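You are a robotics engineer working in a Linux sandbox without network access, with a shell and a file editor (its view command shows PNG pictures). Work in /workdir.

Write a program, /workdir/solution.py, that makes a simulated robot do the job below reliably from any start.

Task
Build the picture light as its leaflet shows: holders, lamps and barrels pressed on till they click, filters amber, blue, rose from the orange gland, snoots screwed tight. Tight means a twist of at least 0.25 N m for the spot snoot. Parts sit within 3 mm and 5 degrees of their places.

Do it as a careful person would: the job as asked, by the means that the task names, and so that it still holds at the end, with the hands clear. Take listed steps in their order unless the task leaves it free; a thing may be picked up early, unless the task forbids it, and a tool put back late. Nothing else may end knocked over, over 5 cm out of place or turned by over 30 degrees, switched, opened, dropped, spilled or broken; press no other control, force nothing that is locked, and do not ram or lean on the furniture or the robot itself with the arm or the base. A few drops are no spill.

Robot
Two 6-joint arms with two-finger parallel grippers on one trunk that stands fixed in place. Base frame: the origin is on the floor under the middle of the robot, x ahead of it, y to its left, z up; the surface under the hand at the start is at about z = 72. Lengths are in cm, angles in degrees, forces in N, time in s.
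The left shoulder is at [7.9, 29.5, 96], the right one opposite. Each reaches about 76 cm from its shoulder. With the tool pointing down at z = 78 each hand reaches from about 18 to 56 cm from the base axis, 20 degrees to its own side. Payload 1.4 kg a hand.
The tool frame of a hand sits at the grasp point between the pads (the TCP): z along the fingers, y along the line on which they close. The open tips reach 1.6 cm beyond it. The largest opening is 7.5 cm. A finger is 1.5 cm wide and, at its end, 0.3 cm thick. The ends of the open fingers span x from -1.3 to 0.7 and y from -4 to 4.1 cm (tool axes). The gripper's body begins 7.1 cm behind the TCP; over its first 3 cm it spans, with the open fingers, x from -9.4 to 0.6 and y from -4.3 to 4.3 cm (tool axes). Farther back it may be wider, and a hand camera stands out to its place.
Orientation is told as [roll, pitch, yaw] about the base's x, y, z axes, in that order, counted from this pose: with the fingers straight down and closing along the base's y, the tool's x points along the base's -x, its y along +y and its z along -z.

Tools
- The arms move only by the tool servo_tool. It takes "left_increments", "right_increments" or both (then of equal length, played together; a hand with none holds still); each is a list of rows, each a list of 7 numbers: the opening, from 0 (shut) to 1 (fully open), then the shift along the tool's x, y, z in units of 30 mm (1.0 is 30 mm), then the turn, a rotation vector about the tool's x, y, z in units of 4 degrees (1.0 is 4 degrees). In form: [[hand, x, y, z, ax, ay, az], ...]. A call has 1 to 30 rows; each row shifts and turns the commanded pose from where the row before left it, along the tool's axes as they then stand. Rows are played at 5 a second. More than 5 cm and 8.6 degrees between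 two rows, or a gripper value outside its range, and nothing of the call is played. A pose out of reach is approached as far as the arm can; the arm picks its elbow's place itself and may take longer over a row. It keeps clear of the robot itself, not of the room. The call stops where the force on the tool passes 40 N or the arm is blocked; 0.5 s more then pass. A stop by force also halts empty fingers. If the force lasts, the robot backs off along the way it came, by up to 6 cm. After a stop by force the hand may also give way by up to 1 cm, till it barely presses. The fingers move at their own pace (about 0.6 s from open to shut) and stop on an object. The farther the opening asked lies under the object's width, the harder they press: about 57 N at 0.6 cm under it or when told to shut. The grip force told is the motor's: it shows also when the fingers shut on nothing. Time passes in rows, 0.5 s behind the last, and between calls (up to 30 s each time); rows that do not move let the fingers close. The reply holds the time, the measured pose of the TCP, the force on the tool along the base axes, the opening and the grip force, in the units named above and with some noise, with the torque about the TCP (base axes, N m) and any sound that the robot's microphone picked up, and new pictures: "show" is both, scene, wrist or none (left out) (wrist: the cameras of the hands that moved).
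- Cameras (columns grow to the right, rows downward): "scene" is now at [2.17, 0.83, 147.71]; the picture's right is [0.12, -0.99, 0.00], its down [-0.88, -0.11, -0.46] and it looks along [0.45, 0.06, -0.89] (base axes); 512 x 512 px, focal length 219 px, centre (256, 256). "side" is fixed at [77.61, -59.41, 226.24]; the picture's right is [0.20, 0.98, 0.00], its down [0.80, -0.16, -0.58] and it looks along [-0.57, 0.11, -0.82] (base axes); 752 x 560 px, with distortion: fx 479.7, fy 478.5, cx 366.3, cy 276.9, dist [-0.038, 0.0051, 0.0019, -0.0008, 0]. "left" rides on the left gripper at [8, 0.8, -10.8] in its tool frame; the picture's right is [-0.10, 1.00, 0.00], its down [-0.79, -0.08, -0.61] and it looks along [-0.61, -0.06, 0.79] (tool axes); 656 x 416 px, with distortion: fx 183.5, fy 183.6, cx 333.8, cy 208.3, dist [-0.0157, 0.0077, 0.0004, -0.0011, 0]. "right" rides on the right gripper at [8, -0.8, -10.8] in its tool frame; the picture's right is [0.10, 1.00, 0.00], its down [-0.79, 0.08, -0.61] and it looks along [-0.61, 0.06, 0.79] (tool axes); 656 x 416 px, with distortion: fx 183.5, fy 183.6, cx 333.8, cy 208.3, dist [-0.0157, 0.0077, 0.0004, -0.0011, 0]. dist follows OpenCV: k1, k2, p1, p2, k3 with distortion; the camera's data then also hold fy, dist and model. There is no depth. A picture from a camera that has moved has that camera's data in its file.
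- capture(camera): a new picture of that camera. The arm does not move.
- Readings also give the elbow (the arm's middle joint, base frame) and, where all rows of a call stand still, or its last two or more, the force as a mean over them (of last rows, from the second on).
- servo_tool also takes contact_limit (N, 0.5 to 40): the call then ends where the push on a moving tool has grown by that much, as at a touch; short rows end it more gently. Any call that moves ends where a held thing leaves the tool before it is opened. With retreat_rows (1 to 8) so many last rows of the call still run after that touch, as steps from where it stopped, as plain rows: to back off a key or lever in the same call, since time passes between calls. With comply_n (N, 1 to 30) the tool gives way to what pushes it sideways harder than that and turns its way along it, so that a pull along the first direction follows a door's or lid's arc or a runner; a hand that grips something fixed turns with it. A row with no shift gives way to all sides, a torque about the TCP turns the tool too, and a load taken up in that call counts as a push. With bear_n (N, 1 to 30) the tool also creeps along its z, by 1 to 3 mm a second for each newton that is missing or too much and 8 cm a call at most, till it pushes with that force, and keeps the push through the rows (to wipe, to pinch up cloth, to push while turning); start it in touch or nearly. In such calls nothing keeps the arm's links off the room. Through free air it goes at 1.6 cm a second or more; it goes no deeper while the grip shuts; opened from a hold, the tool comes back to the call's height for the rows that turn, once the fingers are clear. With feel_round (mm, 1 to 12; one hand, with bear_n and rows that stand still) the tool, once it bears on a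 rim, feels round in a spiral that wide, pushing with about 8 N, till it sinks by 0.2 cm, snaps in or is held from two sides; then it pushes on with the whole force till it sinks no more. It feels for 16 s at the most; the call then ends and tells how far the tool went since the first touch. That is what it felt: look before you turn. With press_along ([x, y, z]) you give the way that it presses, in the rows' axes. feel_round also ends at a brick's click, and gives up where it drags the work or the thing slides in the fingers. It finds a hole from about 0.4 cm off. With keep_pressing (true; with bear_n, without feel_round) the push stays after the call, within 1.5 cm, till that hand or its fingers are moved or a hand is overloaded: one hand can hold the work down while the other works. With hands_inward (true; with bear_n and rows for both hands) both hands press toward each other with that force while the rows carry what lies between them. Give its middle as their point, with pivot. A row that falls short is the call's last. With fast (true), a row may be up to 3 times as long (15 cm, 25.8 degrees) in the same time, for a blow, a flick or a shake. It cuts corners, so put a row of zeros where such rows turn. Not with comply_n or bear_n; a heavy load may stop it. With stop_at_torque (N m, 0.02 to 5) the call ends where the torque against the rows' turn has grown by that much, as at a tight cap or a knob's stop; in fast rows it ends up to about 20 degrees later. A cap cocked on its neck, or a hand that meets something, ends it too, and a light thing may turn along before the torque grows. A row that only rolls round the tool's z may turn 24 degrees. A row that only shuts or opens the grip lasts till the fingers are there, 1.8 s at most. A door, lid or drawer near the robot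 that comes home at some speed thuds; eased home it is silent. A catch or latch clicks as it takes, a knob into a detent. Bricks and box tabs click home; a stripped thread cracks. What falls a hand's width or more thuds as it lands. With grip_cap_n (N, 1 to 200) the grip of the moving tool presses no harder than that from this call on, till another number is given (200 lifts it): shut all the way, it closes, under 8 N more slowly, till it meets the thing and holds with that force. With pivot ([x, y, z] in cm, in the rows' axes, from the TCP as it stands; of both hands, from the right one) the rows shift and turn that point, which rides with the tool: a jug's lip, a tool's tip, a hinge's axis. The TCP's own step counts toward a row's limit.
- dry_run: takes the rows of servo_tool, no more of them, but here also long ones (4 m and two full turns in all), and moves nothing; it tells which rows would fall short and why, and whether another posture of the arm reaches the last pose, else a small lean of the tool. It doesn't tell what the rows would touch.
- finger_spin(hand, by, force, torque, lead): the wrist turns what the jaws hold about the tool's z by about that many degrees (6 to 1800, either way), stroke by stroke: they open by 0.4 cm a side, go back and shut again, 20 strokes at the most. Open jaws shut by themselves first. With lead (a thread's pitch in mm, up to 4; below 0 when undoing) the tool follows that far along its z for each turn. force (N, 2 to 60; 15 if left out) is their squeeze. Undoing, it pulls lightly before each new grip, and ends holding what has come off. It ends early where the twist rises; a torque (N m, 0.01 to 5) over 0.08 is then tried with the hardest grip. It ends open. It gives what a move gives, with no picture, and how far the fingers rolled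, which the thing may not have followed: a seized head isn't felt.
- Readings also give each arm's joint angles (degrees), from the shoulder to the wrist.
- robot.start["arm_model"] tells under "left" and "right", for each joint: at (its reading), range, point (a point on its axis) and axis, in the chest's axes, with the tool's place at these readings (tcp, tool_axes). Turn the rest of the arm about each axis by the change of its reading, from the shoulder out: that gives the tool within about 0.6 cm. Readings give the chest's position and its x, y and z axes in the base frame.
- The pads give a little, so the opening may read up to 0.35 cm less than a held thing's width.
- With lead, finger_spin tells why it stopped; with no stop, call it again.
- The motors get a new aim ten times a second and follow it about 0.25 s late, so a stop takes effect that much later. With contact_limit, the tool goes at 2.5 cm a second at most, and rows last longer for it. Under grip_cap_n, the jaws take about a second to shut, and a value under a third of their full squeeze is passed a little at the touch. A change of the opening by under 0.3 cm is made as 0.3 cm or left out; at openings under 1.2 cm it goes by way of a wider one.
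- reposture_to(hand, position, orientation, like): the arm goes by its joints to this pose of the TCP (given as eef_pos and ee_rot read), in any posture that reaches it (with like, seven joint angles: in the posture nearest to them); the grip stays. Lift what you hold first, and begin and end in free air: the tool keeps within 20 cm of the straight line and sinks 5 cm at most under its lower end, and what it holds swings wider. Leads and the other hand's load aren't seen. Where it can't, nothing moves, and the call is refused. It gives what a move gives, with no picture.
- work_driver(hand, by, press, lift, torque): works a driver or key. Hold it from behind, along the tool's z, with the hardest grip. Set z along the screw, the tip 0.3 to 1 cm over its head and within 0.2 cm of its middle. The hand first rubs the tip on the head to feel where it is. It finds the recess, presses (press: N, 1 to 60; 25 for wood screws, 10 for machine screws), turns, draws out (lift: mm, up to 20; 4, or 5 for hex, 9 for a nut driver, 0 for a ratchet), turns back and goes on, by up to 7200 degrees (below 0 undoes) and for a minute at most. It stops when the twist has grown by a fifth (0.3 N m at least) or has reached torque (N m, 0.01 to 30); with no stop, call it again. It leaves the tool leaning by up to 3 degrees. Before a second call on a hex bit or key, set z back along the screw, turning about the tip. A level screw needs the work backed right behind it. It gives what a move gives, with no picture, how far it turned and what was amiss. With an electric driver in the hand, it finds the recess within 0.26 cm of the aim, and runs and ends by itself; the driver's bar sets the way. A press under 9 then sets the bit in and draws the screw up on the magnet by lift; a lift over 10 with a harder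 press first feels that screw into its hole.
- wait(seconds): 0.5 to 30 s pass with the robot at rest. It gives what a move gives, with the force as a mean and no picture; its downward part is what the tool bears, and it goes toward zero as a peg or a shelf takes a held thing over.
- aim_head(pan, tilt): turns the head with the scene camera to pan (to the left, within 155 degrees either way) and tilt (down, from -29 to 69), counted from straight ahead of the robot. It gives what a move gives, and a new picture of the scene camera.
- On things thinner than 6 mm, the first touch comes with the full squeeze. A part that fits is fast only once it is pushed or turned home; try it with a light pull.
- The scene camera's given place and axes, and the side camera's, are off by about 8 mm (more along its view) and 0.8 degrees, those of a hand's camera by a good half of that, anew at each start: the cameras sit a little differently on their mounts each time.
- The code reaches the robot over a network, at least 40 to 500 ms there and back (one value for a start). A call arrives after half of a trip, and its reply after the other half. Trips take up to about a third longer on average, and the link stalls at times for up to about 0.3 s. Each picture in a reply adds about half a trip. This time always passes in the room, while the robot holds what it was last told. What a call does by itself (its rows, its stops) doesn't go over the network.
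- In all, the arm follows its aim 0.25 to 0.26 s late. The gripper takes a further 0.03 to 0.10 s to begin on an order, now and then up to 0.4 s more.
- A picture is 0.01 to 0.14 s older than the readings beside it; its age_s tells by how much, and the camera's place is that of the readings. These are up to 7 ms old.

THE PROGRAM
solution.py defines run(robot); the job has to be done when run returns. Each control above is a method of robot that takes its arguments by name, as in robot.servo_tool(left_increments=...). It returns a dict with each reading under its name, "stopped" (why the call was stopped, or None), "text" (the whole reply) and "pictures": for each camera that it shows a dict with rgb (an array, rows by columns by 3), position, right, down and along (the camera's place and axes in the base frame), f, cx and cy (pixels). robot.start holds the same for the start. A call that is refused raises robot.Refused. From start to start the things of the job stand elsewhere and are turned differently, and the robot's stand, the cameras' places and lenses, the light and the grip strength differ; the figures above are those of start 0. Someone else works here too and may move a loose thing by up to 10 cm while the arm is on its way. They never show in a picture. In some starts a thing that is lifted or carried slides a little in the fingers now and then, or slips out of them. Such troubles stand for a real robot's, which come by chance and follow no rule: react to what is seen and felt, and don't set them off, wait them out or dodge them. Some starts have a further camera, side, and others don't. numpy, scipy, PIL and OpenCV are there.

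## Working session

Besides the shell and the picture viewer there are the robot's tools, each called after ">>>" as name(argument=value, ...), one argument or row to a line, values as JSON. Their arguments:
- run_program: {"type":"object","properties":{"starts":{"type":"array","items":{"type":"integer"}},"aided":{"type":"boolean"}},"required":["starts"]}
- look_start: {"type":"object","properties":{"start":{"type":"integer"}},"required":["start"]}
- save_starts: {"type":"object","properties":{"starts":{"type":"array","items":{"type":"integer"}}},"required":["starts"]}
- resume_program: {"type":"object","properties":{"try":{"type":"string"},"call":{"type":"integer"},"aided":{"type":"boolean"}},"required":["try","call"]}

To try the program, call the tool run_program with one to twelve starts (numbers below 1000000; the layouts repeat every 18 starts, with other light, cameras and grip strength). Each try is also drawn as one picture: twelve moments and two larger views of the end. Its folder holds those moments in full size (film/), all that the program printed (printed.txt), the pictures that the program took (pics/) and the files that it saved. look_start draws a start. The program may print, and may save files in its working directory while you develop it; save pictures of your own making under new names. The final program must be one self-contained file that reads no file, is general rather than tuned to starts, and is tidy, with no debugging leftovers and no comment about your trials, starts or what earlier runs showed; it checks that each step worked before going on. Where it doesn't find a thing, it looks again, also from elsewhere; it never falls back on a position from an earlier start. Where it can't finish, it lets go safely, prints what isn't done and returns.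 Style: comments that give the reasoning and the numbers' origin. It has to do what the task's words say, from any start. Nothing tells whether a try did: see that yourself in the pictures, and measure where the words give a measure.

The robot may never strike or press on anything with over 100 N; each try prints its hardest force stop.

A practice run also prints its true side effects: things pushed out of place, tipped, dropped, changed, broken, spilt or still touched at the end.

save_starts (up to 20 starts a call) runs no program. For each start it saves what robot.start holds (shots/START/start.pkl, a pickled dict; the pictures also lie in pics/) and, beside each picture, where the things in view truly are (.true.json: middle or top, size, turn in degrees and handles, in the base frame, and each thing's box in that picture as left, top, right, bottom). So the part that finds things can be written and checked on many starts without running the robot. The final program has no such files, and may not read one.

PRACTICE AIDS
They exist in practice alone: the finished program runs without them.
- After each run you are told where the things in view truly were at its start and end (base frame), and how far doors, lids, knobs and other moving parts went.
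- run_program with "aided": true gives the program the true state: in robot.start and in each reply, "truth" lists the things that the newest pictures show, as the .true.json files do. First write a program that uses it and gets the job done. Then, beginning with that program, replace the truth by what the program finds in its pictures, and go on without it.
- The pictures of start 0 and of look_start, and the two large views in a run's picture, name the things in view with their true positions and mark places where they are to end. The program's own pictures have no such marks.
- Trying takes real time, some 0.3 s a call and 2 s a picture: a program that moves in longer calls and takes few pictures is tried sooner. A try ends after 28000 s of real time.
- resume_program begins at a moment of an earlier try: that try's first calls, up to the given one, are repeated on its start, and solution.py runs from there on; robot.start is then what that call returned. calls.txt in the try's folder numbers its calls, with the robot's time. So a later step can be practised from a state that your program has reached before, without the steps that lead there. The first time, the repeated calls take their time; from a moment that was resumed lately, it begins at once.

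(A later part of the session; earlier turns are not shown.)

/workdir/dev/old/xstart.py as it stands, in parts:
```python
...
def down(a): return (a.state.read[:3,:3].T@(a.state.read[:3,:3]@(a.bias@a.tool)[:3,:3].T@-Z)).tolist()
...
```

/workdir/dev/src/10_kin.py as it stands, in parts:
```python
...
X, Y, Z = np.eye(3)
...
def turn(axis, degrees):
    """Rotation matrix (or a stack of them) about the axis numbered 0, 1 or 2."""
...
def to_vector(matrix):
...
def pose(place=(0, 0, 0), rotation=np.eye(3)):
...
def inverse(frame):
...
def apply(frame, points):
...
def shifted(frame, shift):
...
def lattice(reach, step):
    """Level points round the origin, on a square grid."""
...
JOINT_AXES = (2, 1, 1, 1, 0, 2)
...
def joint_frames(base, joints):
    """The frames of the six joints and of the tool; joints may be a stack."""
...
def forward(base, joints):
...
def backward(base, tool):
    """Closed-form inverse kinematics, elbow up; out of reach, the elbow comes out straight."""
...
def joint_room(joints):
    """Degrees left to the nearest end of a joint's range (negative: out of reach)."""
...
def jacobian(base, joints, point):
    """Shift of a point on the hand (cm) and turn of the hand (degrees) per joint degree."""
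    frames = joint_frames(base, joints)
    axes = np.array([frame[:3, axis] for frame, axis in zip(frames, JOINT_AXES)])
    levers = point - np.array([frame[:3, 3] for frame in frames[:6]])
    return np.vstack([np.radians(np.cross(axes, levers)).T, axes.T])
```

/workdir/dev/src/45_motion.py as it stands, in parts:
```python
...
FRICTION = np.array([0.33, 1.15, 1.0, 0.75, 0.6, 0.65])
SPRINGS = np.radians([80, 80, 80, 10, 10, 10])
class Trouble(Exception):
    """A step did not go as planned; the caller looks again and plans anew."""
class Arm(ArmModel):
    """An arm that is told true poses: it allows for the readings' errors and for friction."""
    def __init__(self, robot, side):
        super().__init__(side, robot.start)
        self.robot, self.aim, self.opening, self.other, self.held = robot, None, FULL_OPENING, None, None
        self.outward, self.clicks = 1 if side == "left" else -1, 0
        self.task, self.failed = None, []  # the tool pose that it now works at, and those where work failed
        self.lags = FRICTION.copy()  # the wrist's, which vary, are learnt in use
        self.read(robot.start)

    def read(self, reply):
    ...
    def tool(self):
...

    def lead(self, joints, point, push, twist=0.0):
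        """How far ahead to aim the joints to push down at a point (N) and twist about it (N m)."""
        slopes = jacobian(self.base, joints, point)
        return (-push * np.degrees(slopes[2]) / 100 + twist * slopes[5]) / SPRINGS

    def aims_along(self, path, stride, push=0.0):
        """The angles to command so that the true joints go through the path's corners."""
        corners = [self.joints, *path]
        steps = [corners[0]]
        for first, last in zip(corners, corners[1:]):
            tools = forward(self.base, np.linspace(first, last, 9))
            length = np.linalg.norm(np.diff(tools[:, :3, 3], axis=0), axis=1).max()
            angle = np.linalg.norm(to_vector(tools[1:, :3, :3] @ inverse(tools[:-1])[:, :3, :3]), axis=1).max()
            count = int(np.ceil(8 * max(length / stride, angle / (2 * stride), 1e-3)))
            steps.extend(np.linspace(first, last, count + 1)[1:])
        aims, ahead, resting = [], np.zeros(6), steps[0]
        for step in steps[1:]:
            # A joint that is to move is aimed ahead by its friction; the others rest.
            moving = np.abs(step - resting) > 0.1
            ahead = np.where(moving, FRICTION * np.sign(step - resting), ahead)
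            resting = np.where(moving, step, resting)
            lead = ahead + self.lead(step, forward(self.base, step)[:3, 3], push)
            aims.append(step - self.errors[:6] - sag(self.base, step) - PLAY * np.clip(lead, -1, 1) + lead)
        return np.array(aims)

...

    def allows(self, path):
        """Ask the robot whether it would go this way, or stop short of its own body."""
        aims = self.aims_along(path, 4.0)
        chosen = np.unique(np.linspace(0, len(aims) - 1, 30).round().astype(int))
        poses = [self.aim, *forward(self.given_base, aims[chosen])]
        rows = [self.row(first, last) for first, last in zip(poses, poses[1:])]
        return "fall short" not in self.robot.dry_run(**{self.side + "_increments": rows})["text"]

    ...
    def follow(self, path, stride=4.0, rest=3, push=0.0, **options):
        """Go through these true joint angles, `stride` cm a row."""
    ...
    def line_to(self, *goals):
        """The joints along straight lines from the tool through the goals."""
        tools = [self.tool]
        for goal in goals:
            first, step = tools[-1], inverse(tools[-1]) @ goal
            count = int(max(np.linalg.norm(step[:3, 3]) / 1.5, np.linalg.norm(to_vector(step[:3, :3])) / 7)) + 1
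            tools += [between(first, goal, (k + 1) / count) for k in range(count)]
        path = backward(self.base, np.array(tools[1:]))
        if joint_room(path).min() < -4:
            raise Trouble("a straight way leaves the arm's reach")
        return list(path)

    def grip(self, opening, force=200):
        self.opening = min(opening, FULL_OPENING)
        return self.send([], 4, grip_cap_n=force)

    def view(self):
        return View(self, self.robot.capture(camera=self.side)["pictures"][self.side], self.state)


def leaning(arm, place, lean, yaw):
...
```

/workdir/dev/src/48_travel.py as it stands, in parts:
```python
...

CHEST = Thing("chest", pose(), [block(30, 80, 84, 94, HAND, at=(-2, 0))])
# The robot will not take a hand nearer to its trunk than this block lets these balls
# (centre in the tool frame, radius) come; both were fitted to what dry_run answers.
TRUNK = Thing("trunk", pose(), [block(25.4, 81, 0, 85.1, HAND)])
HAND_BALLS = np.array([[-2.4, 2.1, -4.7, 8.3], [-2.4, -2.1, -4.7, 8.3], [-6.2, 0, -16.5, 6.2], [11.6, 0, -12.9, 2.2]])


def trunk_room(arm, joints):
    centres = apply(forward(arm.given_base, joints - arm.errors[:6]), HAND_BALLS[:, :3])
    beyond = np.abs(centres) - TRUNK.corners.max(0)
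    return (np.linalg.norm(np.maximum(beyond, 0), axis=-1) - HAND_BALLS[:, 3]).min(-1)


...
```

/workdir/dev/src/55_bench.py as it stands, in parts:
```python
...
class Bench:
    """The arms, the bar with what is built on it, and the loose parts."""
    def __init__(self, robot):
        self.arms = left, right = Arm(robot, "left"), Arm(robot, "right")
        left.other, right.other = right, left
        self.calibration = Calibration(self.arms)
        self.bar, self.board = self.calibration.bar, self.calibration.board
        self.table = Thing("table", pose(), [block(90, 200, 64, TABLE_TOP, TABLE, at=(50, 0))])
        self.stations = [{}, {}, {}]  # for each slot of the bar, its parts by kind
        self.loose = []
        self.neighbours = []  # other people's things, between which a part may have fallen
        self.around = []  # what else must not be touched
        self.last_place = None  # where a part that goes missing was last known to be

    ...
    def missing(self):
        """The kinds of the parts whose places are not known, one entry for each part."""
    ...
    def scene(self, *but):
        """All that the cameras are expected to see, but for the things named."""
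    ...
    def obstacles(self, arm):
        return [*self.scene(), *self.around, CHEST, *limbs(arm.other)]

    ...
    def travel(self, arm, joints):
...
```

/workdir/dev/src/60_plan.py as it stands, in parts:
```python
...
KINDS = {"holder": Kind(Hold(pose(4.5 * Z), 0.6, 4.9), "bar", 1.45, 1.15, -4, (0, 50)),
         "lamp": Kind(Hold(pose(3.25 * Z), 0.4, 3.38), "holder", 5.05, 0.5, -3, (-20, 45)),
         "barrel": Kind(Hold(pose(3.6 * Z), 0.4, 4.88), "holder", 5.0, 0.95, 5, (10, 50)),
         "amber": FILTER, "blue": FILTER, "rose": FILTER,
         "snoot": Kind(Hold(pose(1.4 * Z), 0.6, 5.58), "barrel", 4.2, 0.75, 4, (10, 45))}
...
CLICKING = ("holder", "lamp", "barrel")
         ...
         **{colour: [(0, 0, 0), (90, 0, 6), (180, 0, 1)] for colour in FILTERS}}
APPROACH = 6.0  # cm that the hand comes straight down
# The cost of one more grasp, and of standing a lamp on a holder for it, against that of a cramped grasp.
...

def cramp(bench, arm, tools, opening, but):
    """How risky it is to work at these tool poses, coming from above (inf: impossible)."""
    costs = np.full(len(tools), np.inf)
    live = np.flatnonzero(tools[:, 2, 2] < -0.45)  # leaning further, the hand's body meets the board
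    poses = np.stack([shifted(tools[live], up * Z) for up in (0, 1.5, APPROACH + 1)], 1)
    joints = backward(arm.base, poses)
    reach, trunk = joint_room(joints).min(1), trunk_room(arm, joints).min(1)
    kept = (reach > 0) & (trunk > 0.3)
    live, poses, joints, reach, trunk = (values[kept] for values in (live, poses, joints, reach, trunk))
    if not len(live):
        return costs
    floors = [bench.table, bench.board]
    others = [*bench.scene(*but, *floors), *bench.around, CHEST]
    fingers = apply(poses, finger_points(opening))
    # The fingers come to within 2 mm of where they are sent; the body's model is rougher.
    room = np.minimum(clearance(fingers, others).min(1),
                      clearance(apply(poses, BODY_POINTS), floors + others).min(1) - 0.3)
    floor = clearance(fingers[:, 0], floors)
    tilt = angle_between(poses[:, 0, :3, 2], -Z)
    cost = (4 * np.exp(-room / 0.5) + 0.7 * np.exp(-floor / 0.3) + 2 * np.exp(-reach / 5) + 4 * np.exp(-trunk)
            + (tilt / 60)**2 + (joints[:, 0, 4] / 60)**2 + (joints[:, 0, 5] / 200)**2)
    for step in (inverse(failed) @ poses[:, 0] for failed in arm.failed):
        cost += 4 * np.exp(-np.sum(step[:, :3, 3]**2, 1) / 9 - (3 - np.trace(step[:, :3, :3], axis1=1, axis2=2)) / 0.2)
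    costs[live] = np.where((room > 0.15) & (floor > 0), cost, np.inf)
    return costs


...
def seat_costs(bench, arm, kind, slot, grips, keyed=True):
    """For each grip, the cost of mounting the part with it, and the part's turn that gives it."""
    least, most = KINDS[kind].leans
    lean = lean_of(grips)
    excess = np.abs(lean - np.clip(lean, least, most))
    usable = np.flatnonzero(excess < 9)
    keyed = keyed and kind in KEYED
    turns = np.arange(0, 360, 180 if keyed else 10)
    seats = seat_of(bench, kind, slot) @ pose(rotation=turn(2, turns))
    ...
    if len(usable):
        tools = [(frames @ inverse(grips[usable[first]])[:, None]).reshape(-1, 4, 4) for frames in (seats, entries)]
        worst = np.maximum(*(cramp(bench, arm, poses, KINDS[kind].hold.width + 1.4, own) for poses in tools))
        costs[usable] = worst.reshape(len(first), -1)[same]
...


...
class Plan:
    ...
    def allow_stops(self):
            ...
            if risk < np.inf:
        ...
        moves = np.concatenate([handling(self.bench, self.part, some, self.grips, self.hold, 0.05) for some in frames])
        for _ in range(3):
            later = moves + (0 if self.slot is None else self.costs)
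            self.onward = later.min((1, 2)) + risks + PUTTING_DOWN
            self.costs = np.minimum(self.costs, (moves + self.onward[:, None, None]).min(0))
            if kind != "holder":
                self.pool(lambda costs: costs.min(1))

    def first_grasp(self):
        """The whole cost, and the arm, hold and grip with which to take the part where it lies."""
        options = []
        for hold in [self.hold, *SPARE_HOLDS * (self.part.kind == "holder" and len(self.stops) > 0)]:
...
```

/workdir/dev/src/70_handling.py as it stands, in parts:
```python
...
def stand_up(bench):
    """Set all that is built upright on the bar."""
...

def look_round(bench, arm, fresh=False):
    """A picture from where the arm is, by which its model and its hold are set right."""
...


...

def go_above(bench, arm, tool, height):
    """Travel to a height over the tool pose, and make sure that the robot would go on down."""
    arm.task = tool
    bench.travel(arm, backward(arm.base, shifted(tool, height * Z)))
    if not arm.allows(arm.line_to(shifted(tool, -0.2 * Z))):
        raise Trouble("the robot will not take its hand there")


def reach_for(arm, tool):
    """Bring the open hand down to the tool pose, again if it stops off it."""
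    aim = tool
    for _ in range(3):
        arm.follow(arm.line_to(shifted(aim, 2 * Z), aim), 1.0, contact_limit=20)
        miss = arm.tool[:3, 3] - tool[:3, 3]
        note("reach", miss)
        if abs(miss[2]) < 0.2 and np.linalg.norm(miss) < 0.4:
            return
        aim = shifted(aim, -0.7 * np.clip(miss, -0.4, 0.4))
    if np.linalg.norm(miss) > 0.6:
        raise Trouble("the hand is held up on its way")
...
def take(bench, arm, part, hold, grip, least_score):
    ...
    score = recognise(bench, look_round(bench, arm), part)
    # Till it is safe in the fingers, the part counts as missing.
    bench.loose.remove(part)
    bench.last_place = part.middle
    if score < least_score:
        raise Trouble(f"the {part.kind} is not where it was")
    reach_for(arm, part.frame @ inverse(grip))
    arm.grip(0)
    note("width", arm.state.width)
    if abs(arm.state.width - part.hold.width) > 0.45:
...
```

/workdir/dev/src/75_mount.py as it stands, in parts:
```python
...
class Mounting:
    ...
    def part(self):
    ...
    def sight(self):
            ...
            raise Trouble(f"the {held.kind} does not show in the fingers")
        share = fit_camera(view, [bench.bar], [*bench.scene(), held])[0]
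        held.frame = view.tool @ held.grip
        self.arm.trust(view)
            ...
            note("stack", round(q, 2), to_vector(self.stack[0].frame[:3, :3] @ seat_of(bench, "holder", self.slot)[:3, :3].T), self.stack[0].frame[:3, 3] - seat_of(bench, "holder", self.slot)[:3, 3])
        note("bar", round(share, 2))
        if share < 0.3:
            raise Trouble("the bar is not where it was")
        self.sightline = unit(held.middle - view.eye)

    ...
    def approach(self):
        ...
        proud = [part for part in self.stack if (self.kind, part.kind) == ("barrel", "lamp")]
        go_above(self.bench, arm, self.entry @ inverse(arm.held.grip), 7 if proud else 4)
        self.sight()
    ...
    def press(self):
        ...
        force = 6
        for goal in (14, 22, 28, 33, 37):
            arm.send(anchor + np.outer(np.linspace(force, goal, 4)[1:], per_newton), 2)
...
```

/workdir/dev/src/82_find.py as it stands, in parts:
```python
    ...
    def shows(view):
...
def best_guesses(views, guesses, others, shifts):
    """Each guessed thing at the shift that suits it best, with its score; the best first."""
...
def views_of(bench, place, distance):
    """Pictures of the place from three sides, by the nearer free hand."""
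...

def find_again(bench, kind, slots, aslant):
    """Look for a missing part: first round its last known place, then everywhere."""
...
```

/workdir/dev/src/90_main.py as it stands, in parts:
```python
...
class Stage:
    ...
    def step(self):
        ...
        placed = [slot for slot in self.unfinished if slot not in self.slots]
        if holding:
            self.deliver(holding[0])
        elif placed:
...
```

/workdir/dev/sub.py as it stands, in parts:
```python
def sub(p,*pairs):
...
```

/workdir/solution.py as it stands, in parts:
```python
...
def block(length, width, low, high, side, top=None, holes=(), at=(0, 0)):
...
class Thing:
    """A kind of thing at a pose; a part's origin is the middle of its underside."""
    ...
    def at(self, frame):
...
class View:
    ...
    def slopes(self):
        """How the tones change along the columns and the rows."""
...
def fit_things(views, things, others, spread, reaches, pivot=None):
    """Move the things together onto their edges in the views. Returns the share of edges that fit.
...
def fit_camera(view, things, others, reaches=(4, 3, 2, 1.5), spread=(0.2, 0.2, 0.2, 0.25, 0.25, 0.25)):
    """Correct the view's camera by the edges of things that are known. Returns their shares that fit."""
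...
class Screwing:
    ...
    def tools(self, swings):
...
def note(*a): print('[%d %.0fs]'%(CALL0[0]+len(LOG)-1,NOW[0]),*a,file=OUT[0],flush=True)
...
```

```bash
cd /workdir; cp -r dev/src dev/old/src_1228b; cat > /tmp/e.py <<'E'
exec(open('/workdir/dev/sub.py').read())
sub('10_kin.py',('''    axes = np.array([frame[:3, axis] for frame, axis in zip(frames, JOINT_AXES)])
    levers = point - np.array([frame[:3, 3] for frame in frames[:6]])
    return np.vstack([np.radians(np.cross(axes, levers)).T, axes.T])
''','''    axes = np.stack([frame[..., :3, axis] for frame, axis in zip(frames, JOINT_AXES)], -1)
    levers = np.stack([point - frame[..., :3, 3] for frame in frames[:6]], -1)
    return np.concatenate([np.radians(np.cross(axes, levers, axis=-2)), axes], -2)


def with_elbow(base, joints, elbow):
    """Joints that keep the TCP's place with this elbow angle: the hand's lean makes up for it."""
    place, joints = forward(base, joints)[:3, 3], np.r_[joints[:2], elbow, joints[3:]]
    for _ in range(3):
        reached = forward(base, joints)[:3, 3]
        joints[[1, 3]] += np.linalg.lstsq(jacobian(base, joints, reached)[:3, [1, 3]], place - reached, rcond=None)[0]
    return joints
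'''))
sub('45_motion.py',
('''        return (-push * np.degrees(slopes[2]) / 100 + twist * slopes[5]) / SPRINGS''','''        return -push * np.degrees(slopes[..., 2, :]) / 100 / SPRINGS'''),
('''    def lead(self, joints, point, push, twist=0.0):
        """How far ahead to aim the joints to push down at a point (N) and twist about it (N m)."""''','''    def lead(self, joints, point, push):
        """How far ahead to aim the joints to push down at a point with this force."""'''),
('''        self.lags = FRICTION.copy()  # the wrist's, which vary, are learnt in use''','''        # Friction varies, so it is learnt in use: for steady sliding, and for the wrist's small steps.
        self.friction, self.lags = FRICTION.copy(), FRICTION.copy()'''),
('ahead = np.where(moving, FRICTION * np.sign(step - resting), ahead)','ahead = np.where(moving, self.friction * np.sign(step - resting), ahead)'),
('''        path = backward(self.base, np.array(tools[1:]))
        if joint_room(path).min() < -4:
            raise Trouble("a straight way leaves the arm's reach")
        return list(path)
''','''        path = backward(self.base, np.array(tools[1:]))
        if joint_room(path).min() < -4:
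            raise Trouble("a straight way leaves the arm's reach")
        # The wrist works at about the shoulder's height, so going up or down hardly takes the
        # elbow, which then sticks and jumps. It stays at rest, or else it turns early and steadily.
        start, change = self.joints[2], path[-1, 2] - self.joints[2]
        for elbows in (np.full(len(path), start), start + change * np.minimum(np.linspace(0, 1.5, len(path) + 1)[1:], 1)):
            steady = np.array([with_elbow(self.base, joints, elbow) for joints, elbow in zip(path, elbows)])
            leans = np.abs((steady - path)[:, 1:4].sum(1))
            if leans[-1] < 2.5 and leans.max() < 6 and joint_room(steady).min() > -4:
                return list(steady)
        return list(path)
'''),
('''    def allows(self, path):
        """Ask the robot whether it would go this way, or stop short of its own body."""
        aims = self.aims_along(path, 4.0)
''','''    def allows(self, path, push=0.0):
        """Ask the robot whether it would go this way and push at its end, or stop short of its own body."""
        aims = self.aims_along(path, 4.0)
        if push:
            aims = np.r_[aims, aims[-1] + np.outer(np.linspace(0.25, 1, 4), self.lead(path[-1], forward(self.base, path[-1])[:3, 3], push))]
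'''))
sub('48_travel.py',
('''CHEST = Thing("chest", pose(), [block(30, 80, 84, 94, HAND, at=(-2, 0))])
# The robot will not take a hand nearer to its trunk than this block lets these balls
# (centre in the tool frame, radius) come; both were fitted to what dry_run answers.
TRUNK = Thing("trunk", pose(), [block(25.4, 81, 0, 85.1, HAND)])
HAND_BALLS = np.array([[-2.4, 2.1, -4.7, 8.3], [-2.4, -2.1, -4.7, 8.3], [-6.2, 0, -16.5, 6.2], [11.6, 0, -12.9, 2.2]])


def trunk_room(arm, joints):
    centres = apply(forward(arm.given_base, joints - arm.errors[:6]), HAND_BALLS[:, :3])
    beyond = np.abs(centres) - TRUNK.corners.max(0)
    return (np.linalg.norm(np.maximum(beyond, 0), axis=-1) - HAND_BALLS[:, 3]).min(-1)
''','''# The robot aims a hand no nearer to its beam and its arms' feet than these boxes let these balls
# come (centre in the tool frame, radius). They fit what dry_run answers to within 0.7 cm.
TRUNK = Thing("trunk", pose(), [block(32, 86, 79.3, 85.5, HAND), *(block(21.6, 8, 80, 100.5, HAND, at=(0, y)) for y in (-29.5, 29.5))])
HAND_BALLS = np.array([[8.8, 0, -12, 1.8], [-4.4, 0, -17.3, 3.5], *(
    [x, side * y, z, radius] for side in (-1, 1) for x, y, z, radius in (
        (-0.1, 3.6, 0.8, 1.5), (-1.2, 4, -5, 3.1), (-7.6, 4.2, -6.2, 2.9), (9.8, 2.3, -12.8, 0.1)))])


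def trunk_room(arm, joints):
    frames = joint_frames(arm.given_base, joints - arm.errors[:6])
    centres = np.concatenate([apply(frames[6], HAND_BALLS[:, :3]), apply(frames[3], X[None])], -2)
    beyond = np.array([np.maximum(box.corners.min(0) - centres, centres - box.corners.max(0)) for box in TRUNK.solids])
    return (np.linalg.norm(np.maximum(beyond, 0), axis=-1) - np.r_[HAND_BALLS[:, 3], 5.8]).min((0, -1))
'''))
sub('55_bench.py',('*self.around, CHEST, *limbs','*self.around, TRUNK, *limbs'),
('''        self.last_place = None  #''','''        self.bar_lost = False
        self.last_place = None  #'''))
sub('60_plan.py',
('def cramp(bench, arm, tools, opening, but):','def cramp(bench, arm, tools, opening, but, push=0.0):'),
('''    reach, trunk = joint_room(joints).min(1), trunk_room(arm, joints).min(1)
    kept = (reach > 0) & (trunk > 0.3)''','''    # To push, the soft joints are aimed some centimetres lower, and that aim must be allowed too.
    aims = np.concatenate([joints, joints[:, :1] + arm.lead(joints[:, :1], poses[:, :1, :3, 3], push + 2)], 1)
    reach, trunk = (joint_room(aims) + [0, 0, 0, 3]).min(1), trunk_room(arm, aims).min(1)
    kept = (reach > 0) & (trunk > 0.5)'''),
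('*bench.around, CHEST]','*bench.around]'),
('''        worst = np.maximum(*(cramp(bench, arm, poses, KINDS[kind].hold.width + 1.4, own) for poses in tools))''',
'''        worst = np.maximum(*(cramp(bench, arm, poses, KINDS[kind].hold.width + 1.4, own, push)
                             for poses, push in zip(tools, (HARDEST * (kind in CLICKING), 8))))'''),
('''APPROACH = 6.0 ''','''HARDEST = 37  # N: the hardest steady push, since the robot stops at 40
APPROACH = 6.0 '''))
sub('70_handling.py',
('''def go_above(bench, arm, tool, height):
    """Travel to a height over the tool pose, and make sure that the robot would go on down."""
    arm.task = tool
    bench.travel(arm, backward(arm.base, shifted(tool, height * Z)))
    if not arm.allows(arm.line_to(shifted(tool, -0.2 * Z))):
''','''def go_above(bench, arm, tool, height, push=2):
    """Travel to a height over the tool pose, and make sure that the robot would go on down."""
    arm.task = tool
    above = backward(arm.base, shifted(tool, height * Z))
    ready = with_elbow(arm.base, above, backward(arm.base, tool)[2])  # the elbow may then rest on the way down
    bench.travel(arm, ready if abs(np.sum((ready - above)[1:4])) < 4 and joint_room(ready) > 0 else above)
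    if not arm.allows(arm.line_to(tool), push):
'''),
('''    aim = tool
    for _ in range(3):
        arm.follow(arm.line_to(shifted(aim, 2 * Z), aim), 1.0, contact_limit=20)
        miss = arm.tool[:3, 3] - tool[:3, 3]
        note("reach", miss)
        if abs(miss[2]) < 0.2 and np.linalg.norm(miss) < 0.4:
            return
        aim = shifted(aim, -0.7 * np.clip(miss, -0.4, 0.4))
''','''    for _ in range(3):
        path = arm.line_to(shifted(tool, max(arm.tool[2, 3] - tool[2, 3] - 1.5, 2) * Z), tool)
        arm.follow(path, 1.0, contact_limit=20)
        miss, last_step = arm.tool[:3, 3] - tool[:3, 3], path[-1] - path[-2]
        note("reach", miss, "step", last_step, "lag", arm.state.lag, "lean", to_vector(arm.tool[:3, :3] @ tool[:3, :3].T))
        lags = np.clip(np.sign(last_step) * arm.state.lag, 0.6 * FRICTION, 1.3 * FRICTION)
        arm.friction += 0.5 * (np.abs(last_step) > 0.8) * (lags - arm.friction)
        if abs(miss[2]) < 0.2 and np.linalg.norm(miss) < 0.3:
            return
'''),
('''def look_round(bench, arm, fresh=False):''','''def find_bar(bench, views, reach):
    """Fit the bar anew within this reach, with all that is built on it. Returns how well it shows."""
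    bar, others = bench.bar, bench.scene(bench.bar, *bench.built)
    guesses = [bar.at(bar.frame @ pose(rotation=turn(2, yaw))) for yaw in np.arange(-3 * reach, 3.1 * reach, 1.5)]
    score, guess = best_guesses(views, guesses, others, lattice(reach, 0.1 + 0.015 * reach))[0]
    bar.frame = guess.frame
    stand_up(bench)
    fit_things(views, [bar], bench.scene(), (0.3, 0.3, 0.001, 0.001, 0.001, 1), (4, 3, 2, 1.5))
    stand_up(bench)
    return score


def fit_to_bar(bench, view):
    """Correct the view by the bar, which stands loose and may have slid. Returns the share of it that fits."""
    held = [view.arm.held] if view.arm.held else []
    share = fit_camera(view, [bench.bar], bench.scene() + held)[0]
    if share < 0.8:
        before, camera = bench.bar.frame, view.camera
        view.place()
        find_bar(bench, [view], 1.5)
        anew = fit_camera(view, [bench.bar], bench.scene() + held)[0]
        note("bar slid?", round(share, 2), round(anew, 2), bench.bar.frame[:2, 3] - before[:2, 3], to_vector(bench.bar.frame[:3, :3] @ before[:3, :3].T))
        if anew > max(share + 0.1, 0.5):
            return anew
        bench.bar.frame = before
        stand_up(bench)
        view.place(camera)
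    return share


def look_round(bench, arm, fresh=False):'''),
('''    # Till it is safe in the fingers, the part counts as missing.
    bench.loose.remove(part)
    bench.last_place = part.middle
    if score < least_score:
        raise Trouble(f"the {part.kind} is not where it was")
    reach_for(arm, part.frame @ inverse(grip))
    arm.grip(0)
''','''    if score > least_score:
        reach_for(arm, part.frame @ inverse(grip))
    # Till it is safe in the fingers, the part counts as missing.
    bench.loose.remove(part)
    bench.last_place = part.middle
    if score <= least_score:
        raise Trouble(f"the {part.kind} is not where it was")
    arm.grip(0)
'''))
sub('75_mount.py',
('''        share = fit_camera(view, [bench.bar], [*bench.scene(), held])[0]
''','''        share = fit_to_bar(bench, view)
        note("bar", round(share, 2))
        if share < 0.35:
            bench.bar_lost = True
            raise Trouble("the bar is not where it was")
'''),
('''        note("bar", round(share, 2))
        if share < 0.3:
            raise Trouble("the bar is not where it was")
        self.sightline''','''        self.sightline'''),
('7 if proud else 4)','7 if proud else 4, HARDEST if self.kind in CLICKING else 8)'),
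('for goal in (14, 22, 28, 33, 37):','for goal in (14, 22, 28, 33, HARDEST):'))
sub('82_find.py',('''def find_again(''','''def find_bar_again(bench):
    """Look for a bar that has been moved by up to 10 cm."""
    views = list(filter(None, views_of(bench, bench.bar.middle, 30)))
    before = bench.bar.frame
    if not views or find_bar(bench, views, 10.5) < 0.35:
        bench.bar.frame = before
        raise Trouble("the bar was not found again")
    bench.bar_lost = False


def find_again('''))
sub('90_main.py',('''        if holding:
            self.deliver''','''        if bench.bar_lost:
            find_bar_again(bench)
        elif holding:
            self.deliver'''))
E
python3 /tmp/e.py; cat >> dev/xdo.py <<'E'
Bench.bar_lost=False
def _ga(s,n):
    if n=='friction': s.friction=FRICTION.copy();return s.friction
    raise AttributeError(n)
Arm.__getattr__=_ga
E
grep -n CHEST dev/src/*; dev/go.sh 7 "'033_start36/found'"; python3 dev/undef.py solution.py; cat dev/t35.py
```

```text
undefined []
exec(open('/workdir/dev/off.py').read())
import time
for n in map(int,sys.argv[1:]):
    ROBOT[0]=Dummy(0);_,B,order=undump('/workdir/runs/033_start%d/found.ck'%n);o=[];t0=time.time()
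    for kind in ('holder','lamp'):
        for p in [p for p in B.loose if p.kind==kind]:
            if kind=='lamp' and p.middle[1]<-30: continue
            cs=[Plan(B,p,s).first_grasp()[0] for s in range(3)]
            if min(cs)>5:
                t1=time.time();pl=Plan(B,p,int(np.argmin(cs)) if min(cs)<99 else 2*(kind=='holder'));pl.allow_stops();c,a,h,g=pl.first_grasp()
                o.append('%s(%.0f,%.0f t%.0f) %.0f>%.0f %s%.0f w%.1f %.0fs'%(kind[:3],*p.middle[:2],angle_between(p.frame[:3,2],Z),min(cs),c,a.side[0],lean_of(g),h.width,time.time()-t1))
        for s in range(3): B.stations[s][kind]=Thing(kind,seat_of(B,kind,s))
        B.loose=[p for p in B.loose if p.kind!=kind]
    print(n%18,' | '.join(o),'T%.0f'%(time.time()-t0),flush=True)
```

```bash
cd /workdir; cat >> dev/off.py <<'E'
Bench.bar_lost=False;Bench.last_place=None;Arm.clicks=0;Arm.task=None;Arm.failed=[]
def _ga(s,n):
    if n=='friction': s.friction=FRICTION.copy();return s.friction
    raise AttributeError(n)
Arm.__getattr__=_ga
E
export OMP_NUM_THREADS=1; (python3 dev/t35.py 36 37 38 39 > /tmp/a1 2>&1 & python3 dev/t35.py 40 41 42 43 44 > /tmp/a2 2>&1; wait); cat /tmp/a1 /tmp/a2
```

```text
0 hol(41,-38 t68) inf>11 r75 w4.9 18s T29
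1 lam(31,46 t68) inf>10 l105 w3.4 2s T12
2 hol(35,-45 t82) 6>6 r45 w4.9 13s T22
3 hol(42,-27 t67) inf>6 r-75 w4.9 18s | hol(61,-44 t92) inf>16 r-105 w4.9 13s | lam(51,22 t68) inf>8 l-75 w3.4 2s T39
4 lam(43,26 t68) inf>7 l75 w3.4 2s T13
5  T11
6 hol(64,-45 t80) inf>14 r105 w5.1 9s T15
7 hol(66,-37 t68) inf>6 r-35 w4.9 15s T23
8 lam(28,31 t68) inf>9 l75 w3.4 2s T13
```

>>> run_program(
  starts=[36],
  aided=true,
)

```text
start 36: the program ran to its end; ended at 73 s after 120 calls; force stops 0; side effects: none; picture: runs/037_start36/film.png
truly, at the start (base frame, cm): ceiling bar middle [34.9, 5.8, 74.5], turned -89.0 degrees; amber filter middle [19.8, 2.1, 73.9], turned -14.0 degrees; blue filter middle [21.2, -6.7, 73.9], turned 89.0 degrees; rose filter middle [45.9, 1.7, 73.9], turned -91.0 degrees; lamp holder middle [22.2, -23.4, 76.2], turned -104.0 degrees; spot lamp middle [47.1, 29.6, 75.0], turned 62.0 degrees; spot barrel middle [18.5, -14.5, 75.7], turned 82.0 degrees; spot snoot middle [19.5, 43.2, 75.0], turned 11.0 degrees; lamp holder middle [45.6, -9.6, 76.2], turned -64.0 degrees; spot lamp middle [25.7, 22.6, 75.0], turned 7.0 degrees; spot barrel middle [35.8, -20.1, 75.7], turned 172.0 degrees; spot snoot middle [46.1, 18.2, 75.0], turned 43.0 degrees; lamp holder middle [40.8, -38.0, 73.9], turned 178.0 degrees; spot lamp middle [21.7, 16.5, 75.0], turned 169.0 degrees; spot barrel middle [46.1, -23.7, 75.7], turned -113.0 degrees; spot snoot middle [36.0, 36.7, 75.0], turned 105.0 degrees
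truly, at the end (base frame, cm): ceiling bar middle [34.9, 5.8, 74.5], turned -89.0 degrees; amber filter middle [19.8, 2.1, 73.9], turned -14.0 degrees; blue filter middle [21.2, -6.7, 73.9], turned 89.0 degrees; rose filter middle [45.9, 1.7, 73.9], turned -91.0 degrees; lamp holder middle [22.2, -23.4, 76.2], turned -104.0 degrees; spot lamp middle [47.1, 29.6, 75.0], turned 62.0 degrees; spot barrel middle [18.5, -14.5, 75.7], turned 82.0 degrees; spot snoot middle [19.5, 43.2, 75.0], turned 11.0 degrees; lamp holder middle [45.6, -9.6, 76.2], turned -64.0 degrees; spot lamp middle [25.7, 22.6, 75.0], turned 7.0 degrees; spot barrel middle [35.8, -20.1, 75.7], turned 172.0 degrees; spot snoot middle [46.1, 18.2, 75.0], turned 43.0 degrees; lamp holder middle [40.8, -38.0, 73.9], turned 178.0 degrees; spot lamp middle [21.7, 16.5, 75.0], turned 169.0 degrees; spot barrel middle [46.1, -23.7, 75.7], turned -113.0 degrees; spot snoot middle [36.0, 36.7, 75.0], turned 105.0 degrees
```

>>> resume_program(
  try="033_start36",
  call=121,
  aided=true,
)

```text
start 36: the program ran to its end; ended at 1267 s after 670 calls; force stops 0; side effects: none; picture: runs/038_start36/film.png
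truly, at the start (base frame, cm): ceiling bar middle [34.9, 5.8, 74.5], turned -89.0 degrees; amber filter middle [19.8, 2.1, 73.9], turned -14.0 degrees; blue filter middle [21.2, -6.7, 73.9], turned 89.0 degrees; rose filter middle [45.9, 1.7, 73.9], turned -91.0 degrees; lamp holder middle [22.2, -23.4, 76.2], turned -104.0 degrees; spot lamp middle [47.1, 29.6, 75.0], turned 62.0 degrees; spot barrel middle [18.5, -14.5, 75.7], turned 82.0 degrees; spot snoot middle [19.5, 43.2, 75.0], turned 11.0 degrees; lamp holder middle [45.6, -9.6, 76.2], turned -64.0 degrees; spot lamp middle [25.7, 22.6, 75.0], turned 7.0 degrees; spot barrel middle [35.8, -20.1, 75.7], turned 172.0 degrees; spot snoot middle [46.1, 18.2, 75.0], turned 43.0 degrees; lamp holder middle [40.8, -38.0, 73.9], turned 178.0 degrees; spot lamp middle [21.7, 16.5, 75.0], turned 169.0 degrees; spot barrel middle [46.1, -23.7, 75.7], turned -113.0 degrees; spot snoot middle [36.0, 36.7, 75.0], turned 105.0 degrees
truly, at the end (base frame, cm): ceiling bar middle [34.9, 5.8, 74.5], turned -89.0 degrees; blue filter middle [21.2, -6.7, 73.9], turned 89.0 degrees; rose filter middle [45.9, 1.7, 73.9], turned -91.0 degrees; lamp holder middle [35.2, -6.0, 77.6], turned -88.0 degrees; spot lamp middle [35.2, -6.0, 81.4], turned 90.0 degrees; spot barrel middle [18.5, -14.4, 75.7], turned 82.0 degrees; spot snoot middle [19.5, 43.2, 75.0], turned 11.0 degrees; lamp holder middle [34.9, 4.9, 77.6], turned -89.0 degrees; spot lamp middle [34.9, 4.9, 81.4], turned 92.0 degrees; spot barrel middle [34.9, 4.9, 82.1], turned -122.0 degrees; spot snoot middle [46.1, 18.2, 75.0], turned 43.0 degrees; lamp holder middle [34.7, 16.0, 77.6], turned 92.0 degrees; spot lamp middle [34.7, 16.0, 81.4], turned 95.0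 degrees; spot barrel middle [35.2, -6.1, 82.1], turned -77.0 degrees; spot snoot middle [36.0, 36.7, 75.0], turned 105.0 degrees; lamp board middle [32.9, 4.9, 73.2], turned -89.0 degrees
```

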